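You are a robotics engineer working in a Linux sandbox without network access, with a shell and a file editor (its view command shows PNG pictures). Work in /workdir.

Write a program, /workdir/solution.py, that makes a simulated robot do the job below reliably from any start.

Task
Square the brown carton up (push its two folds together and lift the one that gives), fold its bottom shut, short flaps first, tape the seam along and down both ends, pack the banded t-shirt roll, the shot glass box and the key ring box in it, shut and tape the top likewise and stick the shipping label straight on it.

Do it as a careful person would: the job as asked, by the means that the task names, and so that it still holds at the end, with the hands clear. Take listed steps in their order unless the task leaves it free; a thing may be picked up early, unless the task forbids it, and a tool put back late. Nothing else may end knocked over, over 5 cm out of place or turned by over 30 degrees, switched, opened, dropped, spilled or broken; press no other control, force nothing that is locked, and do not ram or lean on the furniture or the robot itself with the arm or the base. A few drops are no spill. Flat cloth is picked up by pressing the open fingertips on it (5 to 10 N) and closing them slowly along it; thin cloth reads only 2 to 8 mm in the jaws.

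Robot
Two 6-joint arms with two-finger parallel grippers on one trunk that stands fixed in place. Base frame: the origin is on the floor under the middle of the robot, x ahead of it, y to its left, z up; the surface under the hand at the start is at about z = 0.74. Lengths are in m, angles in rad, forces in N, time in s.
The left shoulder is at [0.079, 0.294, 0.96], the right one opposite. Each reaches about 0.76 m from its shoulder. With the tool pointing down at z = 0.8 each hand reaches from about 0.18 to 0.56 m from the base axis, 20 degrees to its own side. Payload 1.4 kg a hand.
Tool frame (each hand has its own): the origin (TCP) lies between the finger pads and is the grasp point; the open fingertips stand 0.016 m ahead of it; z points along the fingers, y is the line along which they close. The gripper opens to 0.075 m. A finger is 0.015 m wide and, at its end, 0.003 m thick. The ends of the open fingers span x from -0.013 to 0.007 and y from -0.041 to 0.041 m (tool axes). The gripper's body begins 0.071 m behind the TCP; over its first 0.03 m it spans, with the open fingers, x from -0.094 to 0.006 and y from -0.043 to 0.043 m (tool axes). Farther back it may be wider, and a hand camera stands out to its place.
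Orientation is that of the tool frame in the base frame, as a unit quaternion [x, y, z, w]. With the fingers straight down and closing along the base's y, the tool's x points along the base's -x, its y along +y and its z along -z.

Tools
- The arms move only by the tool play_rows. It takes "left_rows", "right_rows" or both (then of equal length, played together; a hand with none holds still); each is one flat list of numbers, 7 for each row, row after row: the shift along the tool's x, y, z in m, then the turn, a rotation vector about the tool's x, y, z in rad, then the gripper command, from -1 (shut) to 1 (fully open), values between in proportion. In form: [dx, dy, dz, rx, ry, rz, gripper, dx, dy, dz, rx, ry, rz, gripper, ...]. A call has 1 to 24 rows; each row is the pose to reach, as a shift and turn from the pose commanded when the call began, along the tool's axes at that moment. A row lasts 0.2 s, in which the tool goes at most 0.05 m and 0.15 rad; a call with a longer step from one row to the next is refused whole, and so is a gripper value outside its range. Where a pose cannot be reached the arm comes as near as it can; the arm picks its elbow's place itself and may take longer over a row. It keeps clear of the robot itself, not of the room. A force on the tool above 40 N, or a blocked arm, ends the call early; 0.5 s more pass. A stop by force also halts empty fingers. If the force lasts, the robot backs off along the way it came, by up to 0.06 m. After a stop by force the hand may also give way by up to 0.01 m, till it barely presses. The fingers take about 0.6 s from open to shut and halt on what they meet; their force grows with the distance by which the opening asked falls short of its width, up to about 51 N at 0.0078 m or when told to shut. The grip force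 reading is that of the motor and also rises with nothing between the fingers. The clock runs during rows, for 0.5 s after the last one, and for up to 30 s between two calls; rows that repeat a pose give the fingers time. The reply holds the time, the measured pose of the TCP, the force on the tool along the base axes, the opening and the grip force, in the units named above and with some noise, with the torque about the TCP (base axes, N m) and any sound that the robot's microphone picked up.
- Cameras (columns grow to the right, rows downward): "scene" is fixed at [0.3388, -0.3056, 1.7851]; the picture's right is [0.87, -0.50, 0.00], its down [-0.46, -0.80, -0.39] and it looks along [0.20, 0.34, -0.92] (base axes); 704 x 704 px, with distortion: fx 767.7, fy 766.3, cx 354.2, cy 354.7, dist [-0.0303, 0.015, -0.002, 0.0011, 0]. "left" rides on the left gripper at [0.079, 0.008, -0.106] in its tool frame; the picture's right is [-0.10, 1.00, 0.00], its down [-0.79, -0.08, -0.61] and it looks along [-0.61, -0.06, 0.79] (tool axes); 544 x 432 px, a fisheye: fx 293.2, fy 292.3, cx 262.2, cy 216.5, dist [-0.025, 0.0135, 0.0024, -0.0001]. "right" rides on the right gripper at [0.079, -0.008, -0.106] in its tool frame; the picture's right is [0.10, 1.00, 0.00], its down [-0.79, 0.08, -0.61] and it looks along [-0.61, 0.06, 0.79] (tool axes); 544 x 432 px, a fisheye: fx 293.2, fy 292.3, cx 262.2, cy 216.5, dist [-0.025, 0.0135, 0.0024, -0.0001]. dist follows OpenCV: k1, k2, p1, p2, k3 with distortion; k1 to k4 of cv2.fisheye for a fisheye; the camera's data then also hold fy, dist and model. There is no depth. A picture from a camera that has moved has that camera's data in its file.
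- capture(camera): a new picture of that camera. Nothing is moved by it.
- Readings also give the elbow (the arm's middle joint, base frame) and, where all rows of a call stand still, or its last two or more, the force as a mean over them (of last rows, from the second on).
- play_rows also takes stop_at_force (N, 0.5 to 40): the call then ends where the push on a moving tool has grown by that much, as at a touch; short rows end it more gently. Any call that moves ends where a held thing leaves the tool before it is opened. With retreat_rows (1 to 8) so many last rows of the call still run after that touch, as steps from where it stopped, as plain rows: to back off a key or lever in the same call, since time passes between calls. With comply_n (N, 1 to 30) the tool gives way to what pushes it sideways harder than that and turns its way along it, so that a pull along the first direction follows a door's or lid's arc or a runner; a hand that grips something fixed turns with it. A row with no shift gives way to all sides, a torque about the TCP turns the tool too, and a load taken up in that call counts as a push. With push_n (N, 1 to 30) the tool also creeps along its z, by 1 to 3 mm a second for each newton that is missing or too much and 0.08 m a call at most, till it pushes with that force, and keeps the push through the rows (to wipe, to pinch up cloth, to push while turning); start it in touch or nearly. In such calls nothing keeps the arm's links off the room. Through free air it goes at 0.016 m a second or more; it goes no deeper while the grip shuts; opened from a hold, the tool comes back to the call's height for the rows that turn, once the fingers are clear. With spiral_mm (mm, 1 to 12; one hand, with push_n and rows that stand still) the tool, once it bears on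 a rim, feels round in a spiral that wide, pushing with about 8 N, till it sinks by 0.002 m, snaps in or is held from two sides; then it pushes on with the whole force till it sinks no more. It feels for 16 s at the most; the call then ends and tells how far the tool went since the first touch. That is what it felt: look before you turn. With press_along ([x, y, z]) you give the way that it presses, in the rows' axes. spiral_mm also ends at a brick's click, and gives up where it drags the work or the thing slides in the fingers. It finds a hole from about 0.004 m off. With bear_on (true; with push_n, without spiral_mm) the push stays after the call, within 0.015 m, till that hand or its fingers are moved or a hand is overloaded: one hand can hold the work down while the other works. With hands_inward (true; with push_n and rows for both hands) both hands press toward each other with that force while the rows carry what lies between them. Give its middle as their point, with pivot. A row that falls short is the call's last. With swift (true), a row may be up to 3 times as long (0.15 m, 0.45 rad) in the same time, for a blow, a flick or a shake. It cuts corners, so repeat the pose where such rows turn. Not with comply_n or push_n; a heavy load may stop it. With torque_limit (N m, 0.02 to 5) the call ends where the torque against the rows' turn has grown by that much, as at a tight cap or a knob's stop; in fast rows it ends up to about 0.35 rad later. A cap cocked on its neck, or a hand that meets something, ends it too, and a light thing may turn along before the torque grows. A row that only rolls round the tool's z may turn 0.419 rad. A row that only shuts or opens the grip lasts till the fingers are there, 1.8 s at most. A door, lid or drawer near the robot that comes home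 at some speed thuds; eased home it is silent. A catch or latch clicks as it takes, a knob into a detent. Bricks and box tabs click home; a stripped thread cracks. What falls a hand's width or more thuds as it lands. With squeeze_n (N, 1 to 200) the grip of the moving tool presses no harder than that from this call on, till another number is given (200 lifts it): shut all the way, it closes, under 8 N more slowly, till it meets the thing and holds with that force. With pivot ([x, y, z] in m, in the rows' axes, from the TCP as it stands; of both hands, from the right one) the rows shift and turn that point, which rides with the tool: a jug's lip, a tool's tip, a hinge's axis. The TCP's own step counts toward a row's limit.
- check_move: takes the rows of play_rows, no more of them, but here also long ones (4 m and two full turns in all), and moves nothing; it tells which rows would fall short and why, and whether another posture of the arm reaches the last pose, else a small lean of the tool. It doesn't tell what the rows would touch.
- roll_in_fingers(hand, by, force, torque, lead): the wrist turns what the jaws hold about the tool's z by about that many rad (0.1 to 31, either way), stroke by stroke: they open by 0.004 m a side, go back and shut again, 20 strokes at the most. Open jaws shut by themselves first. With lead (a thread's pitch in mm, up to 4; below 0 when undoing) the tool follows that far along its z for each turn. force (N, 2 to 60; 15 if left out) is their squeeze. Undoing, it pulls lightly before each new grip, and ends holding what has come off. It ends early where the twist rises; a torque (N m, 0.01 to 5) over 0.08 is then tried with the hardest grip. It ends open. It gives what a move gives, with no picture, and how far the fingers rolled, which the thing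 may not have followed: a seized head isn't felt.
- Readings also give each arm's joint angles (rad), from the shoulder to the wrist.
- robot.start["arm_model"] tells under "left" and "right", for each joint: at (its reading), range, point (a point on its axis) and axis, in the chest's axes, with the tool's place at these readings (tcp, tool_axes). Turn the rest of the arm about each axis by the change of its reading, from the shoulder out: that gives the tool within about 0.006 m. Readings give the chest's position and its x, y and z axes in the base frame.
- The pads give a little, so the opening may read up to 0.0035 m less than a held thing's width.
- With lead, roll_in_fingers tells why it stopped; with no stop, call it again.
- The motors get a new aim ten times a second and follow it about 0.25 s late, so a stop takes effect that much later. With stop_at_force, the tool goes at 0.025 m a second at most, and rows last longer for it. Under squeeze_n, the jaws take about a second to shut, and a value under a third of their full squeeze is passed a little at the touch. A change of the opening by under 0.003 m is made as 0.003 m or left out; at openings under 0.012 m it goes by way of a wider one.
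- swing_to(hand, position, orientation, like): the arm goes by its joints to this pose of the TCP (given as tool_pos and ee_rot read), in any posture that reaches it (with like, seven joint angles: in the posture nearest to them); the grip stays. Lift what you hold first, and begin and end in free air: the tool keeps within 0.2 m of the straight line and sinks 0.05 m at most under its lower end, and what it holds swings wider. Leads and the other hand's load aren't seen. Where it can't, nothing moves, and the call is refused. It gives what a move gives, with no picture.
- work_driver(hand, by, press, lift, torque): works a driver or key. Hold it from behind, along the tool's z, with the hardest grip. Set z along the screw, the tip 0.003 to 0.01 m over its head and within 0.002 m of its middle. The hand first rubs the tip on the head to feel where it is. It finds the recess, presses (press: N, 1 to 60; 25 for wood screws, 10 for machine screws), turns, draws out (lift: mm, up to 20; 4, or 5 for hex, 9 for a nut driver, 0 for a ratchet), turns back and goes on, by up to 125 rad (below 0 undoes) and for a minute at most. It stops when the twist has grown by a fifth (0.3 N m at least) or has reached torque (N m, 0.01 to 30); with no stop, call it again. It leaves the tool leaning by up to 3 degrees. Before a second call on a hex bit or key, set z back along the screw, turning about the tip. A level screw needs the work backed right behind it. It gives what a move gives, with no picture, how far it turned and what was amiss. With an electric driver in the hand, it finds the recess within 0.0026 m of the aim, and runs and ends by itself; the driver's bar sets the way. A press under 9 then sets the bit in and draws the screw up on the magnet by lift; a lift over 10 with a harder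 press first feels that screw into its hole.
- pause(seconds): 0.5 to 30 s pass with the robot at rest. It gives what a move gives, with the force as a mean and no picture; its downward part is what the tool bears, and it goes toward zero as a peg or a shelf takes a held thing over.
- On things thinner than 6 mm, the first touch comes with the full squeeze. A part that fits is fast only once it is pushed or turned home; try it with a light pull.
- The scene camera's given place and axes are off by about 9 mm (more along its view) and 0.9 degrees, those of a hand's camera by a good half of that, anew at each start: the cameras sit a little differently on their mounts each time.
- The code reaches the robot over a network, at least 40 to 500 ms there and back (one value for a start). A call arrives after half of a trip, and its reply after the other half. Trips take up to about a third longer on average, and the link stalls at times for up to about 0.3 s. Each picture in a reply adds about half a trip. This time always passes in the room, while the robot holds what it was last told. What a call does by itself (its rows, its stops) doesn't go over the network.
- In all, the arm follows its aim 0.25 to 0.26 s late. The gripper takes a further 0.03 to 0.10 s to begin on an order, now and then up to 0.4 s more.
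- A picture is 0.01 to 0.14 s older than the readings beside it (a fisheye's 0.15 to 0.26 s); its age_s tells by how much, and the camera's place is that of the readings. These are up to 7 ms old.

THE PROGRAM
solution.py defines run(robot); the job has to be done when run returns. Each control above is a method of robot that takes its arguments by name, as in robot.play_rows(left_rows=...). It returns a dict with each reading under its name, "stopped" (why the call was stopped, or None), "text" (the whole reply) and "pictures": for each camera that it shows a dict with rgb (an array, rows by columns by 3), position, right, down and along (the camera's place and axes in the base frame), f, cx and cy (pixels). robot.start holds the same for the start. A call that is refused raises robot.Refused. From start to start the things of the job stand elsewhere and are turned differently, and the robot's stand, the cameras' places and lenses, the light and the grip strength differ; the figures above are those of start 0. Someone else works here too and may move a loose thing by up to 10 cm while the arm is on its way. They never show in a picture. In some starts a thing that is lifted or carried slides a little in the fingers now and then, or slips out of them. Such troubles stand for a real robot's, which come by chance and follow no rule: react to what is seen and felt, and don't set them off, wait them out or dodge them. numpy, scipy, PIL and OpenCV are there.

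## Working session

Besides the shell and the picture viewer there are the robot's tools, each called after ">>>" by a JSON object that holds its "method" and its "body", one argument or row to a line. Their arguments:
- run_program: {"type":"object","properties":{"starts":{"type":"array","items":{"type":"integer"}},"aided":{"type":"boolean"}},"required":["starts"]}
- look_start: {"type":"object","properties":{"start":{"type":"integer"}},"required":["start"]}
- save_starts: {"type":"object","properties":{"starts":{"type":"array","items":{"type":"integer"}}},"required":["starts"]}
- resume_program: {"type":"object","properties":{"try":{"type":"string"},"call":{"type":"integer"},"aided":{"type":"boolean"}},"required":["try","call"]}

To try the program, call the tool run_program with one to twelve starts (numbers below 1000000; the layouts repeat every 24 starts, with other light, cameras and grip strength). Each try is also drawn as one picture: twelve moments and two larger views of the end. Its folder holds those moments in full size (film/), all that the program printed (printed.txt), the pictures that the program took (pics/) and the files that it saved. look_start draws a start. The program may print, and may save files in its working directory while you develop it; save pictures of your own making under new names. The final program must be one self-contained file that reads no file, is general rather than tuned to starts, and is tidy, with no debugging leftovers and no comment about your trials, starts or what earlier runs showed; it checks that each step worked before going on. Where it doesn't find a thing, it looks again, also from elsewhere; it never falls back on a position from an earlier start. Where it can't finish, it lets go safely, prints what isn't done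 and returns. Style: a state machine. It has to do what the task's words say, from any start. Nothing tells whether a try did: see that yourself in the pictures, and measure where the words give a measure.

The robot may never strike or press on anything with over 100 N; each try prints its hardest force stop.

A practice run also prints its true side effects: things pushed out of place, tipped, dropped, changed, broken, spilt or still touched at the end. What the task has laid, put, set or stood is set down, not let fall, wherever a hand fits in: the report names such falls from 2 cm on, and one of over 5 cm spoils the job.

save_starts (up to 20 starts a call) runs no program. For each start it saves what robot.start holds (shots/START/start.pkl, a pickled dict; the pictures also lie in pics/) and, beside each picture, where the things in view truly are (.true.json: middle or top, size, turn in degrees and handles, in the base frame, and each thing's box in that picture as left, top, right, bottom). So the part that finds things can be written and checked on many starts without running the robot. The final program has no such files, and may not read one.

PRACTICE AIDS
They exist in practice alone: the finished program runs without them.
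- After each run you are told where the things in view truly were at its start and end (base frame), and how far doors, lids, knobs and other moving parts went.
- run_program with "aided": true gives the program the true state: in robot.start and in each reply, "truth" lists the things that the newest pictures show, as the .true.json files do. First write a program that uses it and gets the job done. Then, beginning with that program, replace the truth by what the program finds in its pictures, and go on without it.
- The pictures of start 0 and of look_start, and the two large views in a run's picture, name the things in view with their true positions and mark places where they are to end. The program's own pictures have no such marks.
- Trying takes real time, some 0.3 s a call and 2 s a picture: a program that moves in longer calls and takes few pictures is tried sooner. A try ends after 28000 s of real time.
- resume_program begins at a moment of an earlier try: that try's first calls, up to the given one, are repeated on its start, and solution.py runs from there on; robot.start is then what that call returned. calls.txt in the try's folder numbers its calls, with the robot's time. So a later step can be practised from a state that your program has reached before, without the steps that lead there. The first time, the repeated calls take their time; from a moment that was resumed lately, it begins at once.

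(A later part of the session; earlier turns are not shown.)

```bash
cd /workdir; ls; ls src dev; wc -l src/*; cat src/1_geometry.py
```

```text
__pycache__
dev
pics
runs
shots
solution.py
src
start0
tmp
dev:
cam.py
crop.py
dbg.py
dry
e1.py
e10.py
e11.py
e12.py
e13.py
e14.py
e15.py
e16.py
e17.py
e18.py
e19.py
e2.py
e20.py
e21.py
e22.py
e23.py
e24.py
e25.py
e26.py
e27.py
e28.py
e29.py
e3.py
e30.py
e31.py
e32.py
e33.py
e34.py
e35.py
e36.py
e37.py
e38.py
e39.py
e4.py
e40.py
e41.py
e42.py
e43.py
e44.py
e5.py
e6.py
e7.py
e8.py
e9.py
flaps.py
gun.py
kin.py
last
mk.sh
mont.py
off.py
plan.py
rig.py
show
steps.py

src:
1_geometry.py
2_arms.py
3_things.py
6_job.py
  137 src/1_geometry.py
  324 src/2_arms.py
   90 src/3_things.py
  811 src/6_job.py
 1362 total
"""Squares up a flat carton, tapes its bottom, packs three goods, tapes its top and sticks the label on.

The file reads from the bottom up: `Job` is the state machine, `Eyes` finds things in pictures, `Rig` moves the
arms, and the rest is geometry. Lengths are in m and forces in N; angles are in degrees except for joints.
"""
import itertools
import re
from collections import Counter, namedtuple
from dataclasses import dataclass, replace

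import cv2
import numpy as np
from scipy.optimize import least_squares
from scipy.spatial.transform import Rotation


class Trouble(Exception):
    """A step did not go as it should."""


# ---------------------------------------------------------------------------------------------------------- geometry

TABLE = 0.74
X, Y, UP = np.eye(3)
ORIGIN = np.zeros(3)


def sin(degrees):
    return np.sin(np.radians(degrees))


def cos(degrees):
    return np.cos(np.radians(degrees))


def unit(v):
    v = np.asarray(v, float)
    return v / np.linalg.norm(v, axis=-1, keepdims=True)


def heading(degrees):
    return np.array([cos(degrees), sin(degrees), 0.0])


def rot(axis, degrees):
    return Rotation.from_rotvec(unit(axis) * np.radians(degrees)).as_matrix()


def axes_zx(z, x):
    """The rotation whose z is the first direction and whose x lies as near as can be to the second."""
    z = unit(z)
    x = unit(x - np.dot(x, z) * z)
    return np.column_stack([x, np.cross(z, x), z])


def axes_zy(z, y):
    z = unit(z)
    y = unit(y - np.dot(y, z) * z)
    return np.column_stack([np.cross(y, z), y, z])


def pose(place=ORIGIN, axes=np.eye(3)):
    T = np.eye(4)
    T[:3, :3], T[:3, 3] = axes, place
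    return T


def level(x, y, z, yaw):
    return pose([x, y, z], rot(UP, yaw))


def yaw_of(T):
    return float(np.degrees(np.arctan2(T[1, 0], T[0, 0])))


def wrapped(degrees, period=360):
    return (degrees + period / 2) % period - period / 2


def moved(T, shift):
    return pose(T[:3, 3] + shift, T[:3, :3])


def raised(T, height):
    return moved(T, height * UP)


def backed(T, distance):
    """A tool pose drawn back along its fingers."""
    return moved(T, -distance * T[:3, 2])


def inv(T):
    return pose(-T[:3, :3].T @ T[:3, 3], T[:3, :3].T)


def apply(T, points):
    return np.asarray(points, float) @ T[:3, :3].T + T[:3, 3]


def apart(A, B):
    """The distance and the angle between two poses."""
    return np.linalg.norm(B[:3, 3] - A[:3, 3]), np.degrees(Rotation.from_matrix(A[:3, :3].T @ B[:3, :3]).magnitude())


def near(A, B, distance, angle):
    d, a = apart(A, B)
    return d <= distance and a <= angle


def blend(A, B, t):
    turn = Rotation.from_matrix(A[:3, :3].T @ B[:3, :3]).as_rotvec()
    return pose(A[:3, 3] + t * (B[:3, 3] - A[:3, 3]), A[:3, :3] @ Rotation.from_rotvec(t * turn).as_matrix())


def grid(*ranges):
    """All combinations of the given values, one to a row."""
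    return np.stack(np.meshgrid(*ranges, indexing="ij"), -1).reshape(-1, len(ranges)).astype(float)


def box(T, low, high):
    """A box that spans low to high in the frame T, as its middle's pose and its half sizes."""
    low, high = np.asarray(low, float), np.asarray(high, float)
    return T @ pose((low + high) / 2), np.abs(high - low) / 2


def box_distance(points, shape):
    T, half = shape
    d = np.abs((points - T[:3, 3]) @ T[:3, :3]) - half
    return np.linalg.norm(np.maximum(d, 0), axis=-1) + np.minimum(d.max(-1), 0)


def box_points(shape, count=2):
    T, half = shape
    return apply(T, half * grid(*[np.linspace(-1, 1, count)] * 3))
```

```bash
cd /workdir; cat src/2_arms.py
```

```text
# -------------------------------------------------------------------------------------------------------------- arms

HANDS = ("left", "right")
SIDE = {"left": 1.0, "right": -1.0}
OTHER = {"left": "right", "right": "left"}
UPPER_ARM, FOREARM, FOREARM_BEND, WRIST = 0.264, np.hypot(0.245, 0.06), np.arctan2(0.06, 0.245), 0.074
WRIST_IN_TOOL = np.array([-0.044, 0.0, -0.1663])
FINGERTIP = np.array([0.0, 0.0, 0.016])
WIDE_OPEN = 0.075
JOINT_LOW = np.array([-2.583, -1.536, 0.035, -1.536, 0.035, -2.059])
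JOINT_HIGH = np.array([3.019, 2.059, 3.054, 1.536, 3.107, 2.059])
JOINT_STIFFNESS = np.array([80.0, 80.0, 80.0, 10.0, 10.0, 10.0])
GUARDED_BALLS = np.array([[-0.044, 0, -0.125, 0.071], [-0.044, 0, -0.085, 0.042], [0.085, 0, -0.11, 0.032], [0, 0, 0, 0.035]])
STAND = [box(pose(), [-0.3, -0.8, 0.5], [0.16, 0.8, 0.84]), box(pose(), [-0.3, -0.2, 0.5], [0.06, 0.2, 1.5]),
         box(pose(), [0, 0.24, 0.8], [0.098, 0.36, 1.0]), box(pose(), [0, -0.36, 0.8], [0.098, -0.24, 1.0])]
CLUTTER_TOP = TABLE + 0.085
MAP_CORNER, MAP_CELL, MAP_SHAPE = np.array([0.1, -0.75]), 0.005, (160, 300)
NO_BALLS = np.zeros((0, 4))


def arm_base(hand):
    return np.array([0.06, 0.3 * SIDE[hand], 0.96])


def tip(place, axes, point=FINGERTIP):
    """The tool pose that has the given axes and puts a point of the tool, by default the shut fingertips, at a place."""
    return pose(np.asarray(place, float) - axes @ point, axes)


def forward(hand, q):
    """The tool's poses and the places of shoulder, elbow, knuckle and wrist, for rows of joint angles."""
    s = SIDE[hand]
    azimuth, pitch = -s * q[..., 0:1], q[..., 1:4].sum(-1, keepdims=True) - np.pi / 2
    yaw, roll = s * (q[..., 4:5] - np.pi / 2), -s * q[..., 5:6]
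    out = np.concatenate([np.cos(azimuth), np.sin(azimuth), 0 * azimuth], -1)

    def leaning(angle):
        return np.sin(angle) * out + np.cos(angle) * UP

    shoulder = arm_base(hand) + 0.02 * out
    elbow = shoulder + UPPER_ARM * leaning(q[..., 1:2])
    knuckle = elbow + FOREARM * leaning(q[..., 1:2] + q[..., 2:3] - FOREARM_BEND)
    wrist = knuckle + WRIST * leaning(pitch + np.pi / 2)
    z = np.cos(yaw) * leaning(pitch + np.pi / 2) + np.sin(yaw) * np.cross(UP, out)
    x = -np.cos(roll) * leaning(pitch) - np.sin(roll) * np.cross(z, leaning(pitch))
    T = np.zeros(q.shape[:-1] + (4, 4))
    T[..., :3, :3] = np.stack([x, np.cross(z, x), z], -1)
    T[..., :3, 3] = wrist - T[..., :3, :3] @ WRIST_IN_TOOL
    T[..., 3, 3] = 1
    return T, (shoulder, elbow, knuckle, wrist)


def solve(hand, T):
    """The joint angles for tool poses, and the room left to the nearest limit (rad; below 0 when out of reach)."""
    s, T = SIDE[hand], np.asarray(T)
    x, z = T[..., :3, 0], T[..., :3, 2]
    wrist = T[..., :3, 3] + T[..., :3, :3] @ WRIST_IN_TOOL - arm_base(hand)
    azimuth = np.arctan2(wrist[..., 1], wrist[..., 0])
    out = np.stack([np.cos(azimuth), np.sin(azimuth), 0 * azimuth], -1)
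    yaw = np.arcsin(np.clip((z * np.cross(UP, out)).sum(-1), -1, 1))
    pitch = (np.arctan2(-z[..., 2], (z * out).sum(-1)) + 1.6) % (2 * np.pi) - 1.6
    under = -np.sin(pitch)[..., None] * out - np.cos(pitch)[..., None] * UP
    r, h = (wrist * out).sum(-1) - 0.02 - WRIST * np.cos(pitch), wrist[..., 2] + WRIST * np.sin(pitch)
    far = np.hypot(r, h)
    bend = np.arccos(np.clip((far ** 2 - UPPER_ARM ** 2 - FOREARM ** 2) / (2 * UPPER_ARM * FOREARM), -1, 1))
    lift = np.arctan2(r, h) - np.arctan2(FOREARM * np.sin(bend), UPPER_ARM + FOREARM * np.cos(bend))
    elbow = bend + FOREARM_BEND
    roll = np.arctan2((np.cross(under, x) * z).sum(-1), (under * x).sum(-1))
    q = np.stack([-s * azimuth, lift, elbow, pitch - lift - elbow + np.pi / 2, np.pi / 2 + s * yaw, -s * roll], -1)
    return q, np.minimum(np.minimum(q - JOINT_LOW, JOINT_HIGH - q).min(-1), 12 * (UPPER_ARM + FOREARM - far))


def hand_balls(opening):
    """The gripper as balls (x, y, z, radius) in the tool's frame."""
    w = opening / 2
    finger = np.array([[-0.003, w + 0.002, 0.006, 0.010], [-0.008, w + 0.004, -0.015, 0.014], [-0.028, w + 0.004, -0.018, 0.012],
                       [-0.012, w + 0.007, -0.045, 0.018], [-0.047, w + 0.007, -0.047, 0.018],
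                       [-0.018, w + 0.007, -0.078, 0.024], [-0.070, w + 0.007, -0.078, 0.024]])
    body = [[-0.044, 0, -0.088, 0.042], [-0.044, 0, -0.125, 0.055], [0.035, 0, -0.118, 0.018], [0.085, 0, -0.11, 0.03]]
    return np.vstack([finger, finger * [1, -1, 1, 1], body])


def arm_balls(hand, q, tool):
    """The centres and radii of the balls that stand for an arm: six up to the knuckle, knuckle, wrist, then the tool's."""
    T, (shoulder, elbow, knuckle, wrist) = forward(hand, q)
    links = [(shoulder + elbow) / 2] + [elbow + t * (knuckle - elbow) for t in (0, 0.2, 0.4, 0.6, 0.8, 1)] + [wrist]
    held = tool[:, :3] @ np.swapaxes(T[..., :3, :3], -1, -2) + T[..., None, :3, 3]
    return np.concatenate([np.stack(links, -2), held], -2), np.array([0.05, 0.05, 0.04, 0.04, 0.04, 0.04, 0.06, 0.06, *tool[:, 3]])


def reach(hand, T):
    """The room to the joints' limits (rad) or to the robot's own stand (0.1 for each cm), whichever is less."""
    q, room = solve(hand, T)
    centres = arm_balls(hand, q, GUARDED_BALLS)[0][..., 6:, :]
    radii = np.array([0.04, 0.04, *GUARDED_BALLS[:, 3]])
    return np.minimum(room, 10 * np.min([(box_distance(centres, b) - radii).min(-1) for b in STAND], axis=0))


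@dataclass
class Room:
    """What an arm has to keep clear of: boxes, a map of the distances to the clutter on the table, and the other arm."""
    boxes: list
    clutter: np.ndarray
    other_arm: tuple = None

    def distances(self, points):
        """The distances of points from the clutter and from each box."""
        cell = np.clip(np.round((points[..., :2] - MAP_CORNER) / MAP_CELL).astype(int), 0, np.array(MAP_SHAPE) - 1)
        clutter = np.hypot(self.clutter[cell[..., 0], cell[..., 1]], np.maximum(points[..., 2] - CLUTTER_TOP, 0))
        return np.stack([clutter] + [box_distance(points, b) for b in self.boxes], -1)

    def clearances(self, hand, q, tool):
        """The least distances of an arm from the table (first), the stand, the things and the other arm."""
        centres, radii = arm_balls(hand, q, tool)
        lower, sizes = centres[..., 4:, :], radii[4:]
        least = [(lower[..., 2] - sizes).min(-1) - TABLE] + [(box_distance(lower[..., 2:, :], b) - sizes[2:]).min(-1) for b in STAND]
        least += list(np.moveaxis((self.distances(lower) - sizes[:, None]).min(-2), -1, 0))
        if self.other_arm is not None:
            others, other_radii = self.other_arm
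            square = (centres ** 2).sum(-1)[..., None] + (others ** 2).sum(-1) - 2 * centres @ others.T
            least.append((np.sqrt(np.maximum(square, 0)) - radii[:, None] - other_radii).min((-1, -2)))
        return np.stack(least, -1)


def choose(hand, poses_for, options, room, tool, cost=lambda *option: 0.0):
    """The option whose poses are best in reach and clear of the things, less its cost."""
    options = list(options)
    poses = np.array([poses_for(*option) for option in options])
    in_reach = reach(hand, poses).min(-1)
    clear = room.clearances(hand, solve(hand, poses)[0], tool)[..., 1 + len(STAND):].min((-1, -2))
    score = np.minimum(np.minimum(in_reach, 0.1 + 15 * clear), 0.35) + 3 * np.minimum(in_reach - 0.05, 0)
    best = int(np.argmax(score - [cost(*option) for option in options]))
    if in_reach[best] < 0:
        raise Trouble(f"the {hand} hand cannot reach")
    return options[best]


def find_way(hand, start, goal, tool, room, margin):
    """Rows of joint angles that lead from start to goal round the obstacles, and how far they cut into the margin."""
    ends = solve(hand, [start, goal])[0]
    tight = np.minimum(room.clearances(hand, ends, tool), margin)
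    end_balls = arm_balls(hand, ends, tool)[0]
    t = np.linspace(0, 1, 12, endpoint=False)[:, None]

    def lay(vias):
        knots = [np.broadcast_to(ends[0], vias[:, 0].shape), *np.swapaxes(vias, 0, 1), np.broadcast_to(ends[1], vias[:, 0].shape)]
        return np.concatenate([a[:, None] + t * (b - a)[:, None] for a, b in zip(knots, knots[1:])] + [knots[-1][:, None]], 1)

    def judge(vias):
        q = lay(vias)
        centres = arm_balls(hand, q, tool)[0]
        away = [np.linalg.norm(centres - balls, axis=-1).max(-1)[..., None] for balls in end_balls]
        wanted = np.minimum(margin, np.minimum(*[clear + 0.12 * d for clear, d in zip(tight, away)]))
        cut = np.maximum(wanted - room.clearances(hand, q, tool), 0).max(-1)
        outward = np.stack([np.cos(q[..., 0]), -SIDE[hand] * np.sin(q[..., 0])], -1)
        cut = np.maximum(cut, 0.07 - ((centres[..., 7, :2] - arm_base(hand)[:2]) * outward).sum(-1))
        steps = np.linalg.norm(np.diff(centres, axis=1), axis=-1).max(-1)
        return steps.sum(1) + 2 * (steps ** 2).sum(1) + 60 * cut.max(1) + 10 * cut.sum(1), cut.max(1)

    def limited(vias):
        return np.clip(vias, np.maximum(JOINT_LOW + 0.06, [-9, -9, 0.55, -9, -9, -9]), JOINT_HIGH - 0.06)

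    seeds = [[ends[0] + k / 4 * (ends[1] - ends[0]) for k in (1, 2, 3)]]
    for back, height in ((0.0, 0.05), (0.0, 0.12), (0.05, 0.03), (0.06, 0.1)):
        first, last = solve(hand, [raised(backed(T, back), height) for T in (start, goal)])[0]
        seeds += [limited(np.array([first, (first + last) / 2 - [0, lift, 0, -lift, 0, 0], last])) for lift in (0, 0.3)]
    seeds, dice, found = np.array(seeds), np.random.default_rng(0), []
    costs, cuts = judge(seeds)
    for i in np.argsort(costs)[:3]:
        best, cost, cut = seeds[i], costs[i], cuts[i]
        for _ in range(35):
            if cut < 0.002:
                break
            noise = dice.choice([0.03, 0.08, 0.2, 0.5], (32, 1, 1)) * (dice.normal(size=(32, 1, 6)) + dice.normal(size=(32, 3, 6)))
            tries = limited(best + noise * (dice.random((32, 3, 1)) < 0.6))
            new_costs, new_cuts = judge(tries)
            k = int(np.argmin(new_costs))
            if new_costs[k] < cost:
                best, cost, cut = tries[k], new_costs[k], new_cuts[k]
        found.append((cut, best))
        if cut < 0.3 * margin:
            break
    cut, best = min(found, key=lambda way: way[0])
    return lay(best[None])[0], cut


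def thinned(poses, step=0.04, turn=7.5):
    """The same way in as few rows as the limits of a row allow."""
    fine = [poses[0]]
    for A, B in zip(poses, poses[1:]):
        d, a = apart(A, B)
        n = int(5 * max(d / step, a / turn)) + 1
        fine += [blend(A, B, (i + 1) / n) for i in range(n)]
    rows = [fine[0]]
    for T, following in zip(fine[1:], fine[2:]):
        if not near(rows[-1], following, step, turn):
            rows.append(T)
    return rows[1:] + [fine[-1]]


Load = namedtuple("Load", "balls weight middle point", defaults=(NO_BALLS, 0.0, FINGERTIP, FINGERTIP))
Load.__doc__ = "What a hand holds, in the tool's frame: its shape, weight, centre of mass and the point that does the pushing."


class Rig:
    """The two arms, moved by tool poses in the base frame, with their give under loads and pushes allowed for."""

    def __init__(self, robot):
        self.robot, self.last = robot, robot.start
        self.goal = {h: self.at(h) for h in HANDS}
        self.sent = dict(self.goal)
        self.jaws = {h: self.opening(h) for h in HANDS}
        self.push = {h: ORIGIN for h in HANDS}
        self.load = {h: Load() for h in HANDS}
        self.sounds = []

    def at(self, hand):
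        return pose(self.last[hand + "_tool_pos"], Rotation.from_quat(self.last[hand + "_ee_rot"]).as_matrix())

    def opening(self, hand):
        return self.last[hand + "_finger_gap"]

    def tool(self, hand):
        return np.vstack([hand_balls(max(self.opening(hand), self.jaws[hand])), self.load[hand].balls])

    def arm(self, hand):
        return arm_balls(hand, solve(hand, self.at(hand))[0], self.tool(hand))

    def aim(self, hand, T, push):
        """The pose to ask for so that the tool is at T while it bears its load and exerts the push."""
        load = self.load[hand]
        if not load.weight and not push.any():
            return T
        q = solve(hand, T)[0]
        nearby = forward(hand, q + np.vstack([np.zeros(6), 1e-5 * np.eye(6)]))[0]
        work = (nearby @ [*load.middle, 1])[:, 2] * load.weight + (nearby @ [*load.point, 1])[:, :3] @ push
        return T @ inv(nearby[0]) @ forward(hand, q + (work[1:] - work[0]) / 1e-5 / JOINT_STIFFNESS)[0]

    def play(self, paths, pushes=None, **options):
        """Plays equally long lists of poses, one for each hand that moves."""
        count = len(next(iter(paths.values())))
        pushes = pushes or {h: [self.push[h]] * count for h in paths}
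        table, before = [], dict(self.sent)
        for k in range(count):
            aims = {h: self.aim(h, paths[h][k], pushes[h][k]) for h in paths}
            n = int(max(max(d / 0.049, a / 8.45) for d, a in (apart(before[h], aims[h]) for h in paths))) + 1
            table += [{h: blend(before[h], aims[h], (i + 1) / n) for h in paths} for i in range(n)]
            before = aims
        for part in np.array_split(np.arange(len(table)), -(-len(table) // 24)):
            rows = {}
            for h in paths:
                grip = np.clip(2 * self.jaws[h] / WIDE_OPEN - 1, -1, 1)
                steps = [inv(self.sent[h]) @ table[k][h] for k in part]
                rows[h + "_rows"] = [round(float(v), 6) for D in steps
                                     for v in (*D[:3, 3], *Rotation.from_matrix(D[:3, :3]).as_rotvec(), grip)]
            try:
                self.last = self.robot.play_rows(**rows, **options)
            except self.robot.Refused as refusal:
                raise Trouble(f"a move was refused: {refusal}") from None
            self.sent.update(table[part[-1]])
            self.sounds += re.findall(r"\w+", " ".join(re.findall(r"heard: (.*)", self.last["text"])))
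            why = self.last["stopped"] or ("a pose was out of reach" if "out of reach" in self.last["text"] else None)
            if why:
                for h in paths:
                    self.goal[h], self.sent[h], self.push[h] = self.at(h), self.at(h), ORIGIN
                raise Trouble(why)
        for h in paths:
            self.goal[h], self.push[h] = paths[h][-1], pushes[h][-1]

    def go(self, ways, step=0.04, turn=8.0, hold=0, push=None, **options):
        """Moves hands together through their poses, by at most `step` and `turn` a row, and adds `hold` rows at rest.

        `push` gives for a hand the force to exert at each of its poses, or one force for all; it stays until changed."""
        push = push or {}
        ways = {h: np.reshape(ways.get(h, self.goal[h]), (-1, 4, 4)) for h in HANDS if h in ways or h in push}
        legs = max(len(way) for way in ways.values())
        ways = {h: [self.goal[h], *way, *[way[-1]] * (legs - len(way))] for h, way in ways.items()}
        forces = {h: [self.push[h], *np.broadcast_to(push.get(h, self.push[h]), (legs, 3))] for h in ways}
        paths, pushes = {h: [] for h in ways}, {h: [] for h in ways}
        for k in range(legs):
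            gaps = [apart(way[k], way[k + 1]) for way in ways.values()]
            change = max(np.linalg.norm(f[k + 1] - f[k]) for f in forces.values())
            n = max(1, int(np.ceil(max(change / 3, *(max(d / step, a / turn) for d, a in gaps)) - 1e-6)))
            for h, way in ways.items():
                shares = [(i + 1) / n for i in range(n)] + [1.0] * (hold if k == legs - 1 else 0)
                paths[h] += [blend(way[k], way[k + 1], t) for t in shares]
                pushes[h] += [forces[h][k] + t * (forces[h][k + 1] - forces[h][k]) for t in shares]
        self.play(paths, pushes, **options)

    def move(self, hand, way, push=None, **options):
        self.go({hand: way}, push=None if push is None else {hand: push}, **options)

    def grip(self, hand, width, squeeze=200):
        """Sets the jaws and returns the opening that they come to. A springy thing may halt the call; it is then repeated."""
        goal, self.jaws[hand] = self.goal[hand], width
        try:
            self.move(hand, goal, hold=4, squeeze_n=squeeze)
        except Trouble:
            self.move(hand, goal, hold=3, squeeze_n=squeeze)
        return self.opening(hand)

    def settle(self, hand, goal, rounds=1):
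        """Takes out what friction and load have left between the tool and a place."""
        for _ in range(rounds):
            miss = goal[:3, 3] - self.at(hand)[:3, 3]
            if np.linalg.norm(miss) > 0.0015:
                self.move(hand, moved(self.goal[hand], np.clip(miss, -0.015, 0.015)), step=0.006)

    def travel(self, hand, goal, room, width=None, margin=0.02):
        """Takes one hand to a pose through free air, setting its jaws on the way."""
        if reach(hand, goal) < -0.02:
            raise Trouble(f"the {hand} hand cannot reach")
        if width is not None:
            self.jaws[hand] = width
        q, cut = find_way(hand, self.goal[hand], goal, self.tool(hand), replace(room, other_arm=self.arm(OTHER[hand])), margin)
        if cut > 0.8 * margin:
            raise Trouble(f"the {hand} arm finds no free way")
        self.push[hand] = ORIGIN
        self.play({hand: thinned([self.goal[hand], *forward(hand, q[1:-1])[0], goal])})

    def picture(self, camera):
        return self.robot.capture(camera=camera)["pictures"][camera]
```

```bash
cd /workdir; cat src/3_things.py; cat dev/cam.py
```

```text
# ------------------------------------------------------------------------------------------------------------ things

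HALF_LONG, HALF_WIDE, HALF_HIGH, FLAP, BOARD = 0.1067, 0.0767, 0.053, 0.074, 0.0035
SHORT_FLAPS, LONG_FLAPS = (0, 2), (1, 3)
FLAT_SHEAR = 88.0


@dataclass(frozen=True)
class Carton:
    """The carton. Its frame has x along the seam and z out of the end that is being worked on.

    The sides are numbered from +x round by +y. `flaps` and `under` tell how far the flaps at this end and at the other
    are folded in; `shear` is how far the walls are from square."""
    frame: np.ndarray
    shear: float = 0.0
    flaps: tuple = (0.0, 0.0, 0.0, 0.0)
    under: tuple = (0.0, 0.0, 0.0, 0.0)

    @property
    def standing(self):
        return self.frame[2, 2] > 0.7

    def hinge(self, k):
        """The frame of a flap's crease: x along it, y inward, z up the wall."""
        across = np.array([sin(self.shear), cos(self.shear), 0.0])
        sign = 1 if k < 2 else -1
        if k in LONG_FLAPS:
            return self.frame @ pose(sign * HALF_WIDE * across + 0.051 * UP, axes_zy(UP, -sign * Y))
        return self.frame @ pose(sign * HALF_LONG * X + 0.047 * UP, axes_zx(UP, sign * across))

    def flap(self, k, angle=None):
        return self.hinge(k) @ pose(axes=rot(X, -(self.flaps[k] if angle is None else angle)))

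    def folded(self, k, angle):
        return replace(self, flaps=tuple(float(angle) if i == k else a for i, a in enumerate(self.flaps)))

    def at(self, frame):
        return replace(self, frame=frame)

    def reversed(self):
        """The same carton, with the other end as the one that is being worked on."""
        order = (0, 3, 2, 1)
        return Carton(self.frame @ pose(axes=rot(X, 180)), -self.shear, tuple(self.under[k] for k in order),
                      tuple(self.flaps[k] for k in order))

    def boxes(self, skip=None):
        """Its shape as obstacles, which may leave one flap out."""
        half = np.array([HALF_LONG + HALF_WIDE * abs(sin(self.shear)), HALF_WIDE * cos(self.shear)]) + 0.003
        shapes = [box(self.frame, [*-half, -HALF_HIGH - FLAP * cos(min(self.under))], [*half, HALF_HIGH])]
        for k in range(4):
            n = 0.105 if k in LONG_FLAPS else 0.074
            if k != skip:
                shapes.append(box(self.flap(k), [-n, -0.002, 0], [n, 0.002, FLAP]))
        return shapes


def lying(x, y, yaw, shear):
    """The carton on a long wall, with the end that is being worked on to the left of the seam's direction."""
    axes = rot(UP, yaw) @ np.column_stack([X, -UP, Y])
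    return Carton(pose([x, y, TABLE + BOARD / 2 + max(HALF_WIDE * cos(shear), 0.004)], axes), shear)


Good = namedtuple("Good", "size hand grip_height squeeze side lean")
GOODS = {"t-shirt roll": Good((0.15, 0.054, 0.04), "left", 0.026, 15, 0.036, 20),
         "shot glass box": Good((0.088, 0.045, 0.045), "right", 0.032, 15, 0.028, 10),
         "key ring box": Good((0.09, 0.05, 0.026), "right", 0.024, 15, 0.028, 6)}
GUN, LABEL = "tape gun", "label"

# The gun's frame is in the middle of its handle, with x toward the head and z up while it lies on its side.
GUN_HEIGHT, GUN_WEIGHT, HANDLE_WIDTH, ROLLER_RADIUS = TABLE + 0.029, 3.8, 0.022, 0.0125
ROLLER, GUN_MIDDLE = np.array([0.234, -0.033, 0.0]), np.array([0.115, 0.01, 0.0])
GUN_BALLS = np.array([[-0.045, 0, 0, 0.02], [-0.015, 0, 0, 0.02], [0.015, 0, 0, 0.02], [0.05, 0, 0, 0.02], [0.127, 0.027, 0, 0.058],
                      [0.1, -0.01, -0.018, 0.014], [0.19, -0.015, 0, 0.026], [0.234, -0.033, 0.014, 0.0135],
                      [0.234, -0.033, -0.014, 0.0135]])

# The label's frame is in its middle, with x away from the end that overhangs the feeder.
LABEL_HEIGHT, LABEL_LENGTH, LABEL_WIDTH = TABLE + 0.075, 0.114, 0.076


def thing_boxes(name, T):
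    """The shape of a loose thing, or of the label with its feeder, at a pose."""
    if name == GUN:
        return [box(T, [-0.06, -0.012, -0.029], [0.06, 0.012, 0.016]), box(T, [0.06, -0.03, -0.029], [0.185, 0.082, 0.029]),
                box(T, [0.18, -0.047, -0.029], [0.248, 0.02, 0.029])]
    if name == LABEL:
        return [box(T, [-0.033, -0.06, -0.075], [0.085, 0.06, 0]), box(T, [-0.057, -0.038, -0.002], [0, 0.038, 0])]
    length, width, height = GOODS[name].size
    return [box(T, [-length / 2, -width / 2, 0], [length / 2, width / 2, height])]


import cv2


class Cam:
    """A picture with its camera's place and lens."""

    def __init__(self, pic):
        self.rgb = np.ascontiguousarray(pic["rgb"]).astype(np.uint8) if "rgb" in pic else None
        U, _, Vt = np.linalg.svd(np.column_stack([pic["right"], pic["down"], pic["along"]]).astype(float))
        self.T = pose(pic["position"], U @ Vt)
        self.f = np.array([pic["f"], pic.get("fy", pic["f"])], float)
        self.c = np.array([pic["cx"], pic["cy"]], float)
        self.k = np.array(list(pic.get("dist", [])) + [0.0] * 5, float)[:5]
        self.fisheye = pic.get("model") == "fisheye"

    def project(self, pts):
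        p = (np.asarray(pts, float) - self.T[:3, 3]) @ self.T[:3, :3]
        k = self.k
        if self.fisheye:
            r = np.maximum(np.hypot(p[..., 0], p[..., 1]), 1e-9)
            t = np.arctan2(r, p[..., 2])
            t2 = t * t
            d = p[..., :2] * (t * (1 + t2 * (k[0] + t2 * (k[1] + t2 * (k[2] + t2 * k[3])))) / r)[..., None]
        else:
            depth = np.maximum(p[..., 2], 1e-3)
            x, y = np.clip(p[..., 0] / depth, -1.5, 1.5), np.clip(p[..., 1] / depth, -1.5, 1.5)
            r2 = x * x + y * y
            radial = 1 + r2 * (k[0] + r2 * (k[1] + r2 * k[4]))
            d = np.stack([x * radial + 2 * k[2] * x * y + k[3] * (r2 + 2 * x * x),
                          y * radial + k[2] * (r2 + 2 * y * y) + 2 * k[3] * x * y], -1)
        return d * self.f + self.c

    def rays(self, px):
        px = np.asarray(px, float)
        K = np.array([[self.f[0], 0, self.c[0]], [0, self.f[1], self.c[1]], [0, 0, 1]])
        flat = px.reshape(-1, 1, 2)
        n = cv2.fisheye.undistortPoints(flat, K, self.k[:4]) if self.fisheye else cv2.undistortPoints(flat, K, self.k)
        d = np.column_stack([n.reshape(-1, 2), np.ones(len(flat))]) @ self.T[:3, :3].T
        return (d / np.linalg.norm(d, axis=1, keepdims=True)).reshape(px.shape[:-1] + (3,))

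    def on_level(self, px, z):
        d = self.rays(px)
        return self.T[:3, 3] + d * ((z - self.T[2, 3]) / d[..., 2])[..., None]

    def sample(self, pts, image=None):
        uv = self.project(pts).astype(np.float32)
        return cv2.remap(self.rgb if image is None else image, uv[..., 0], uv[..., 1], cv2.INTER_LINEAR)
```

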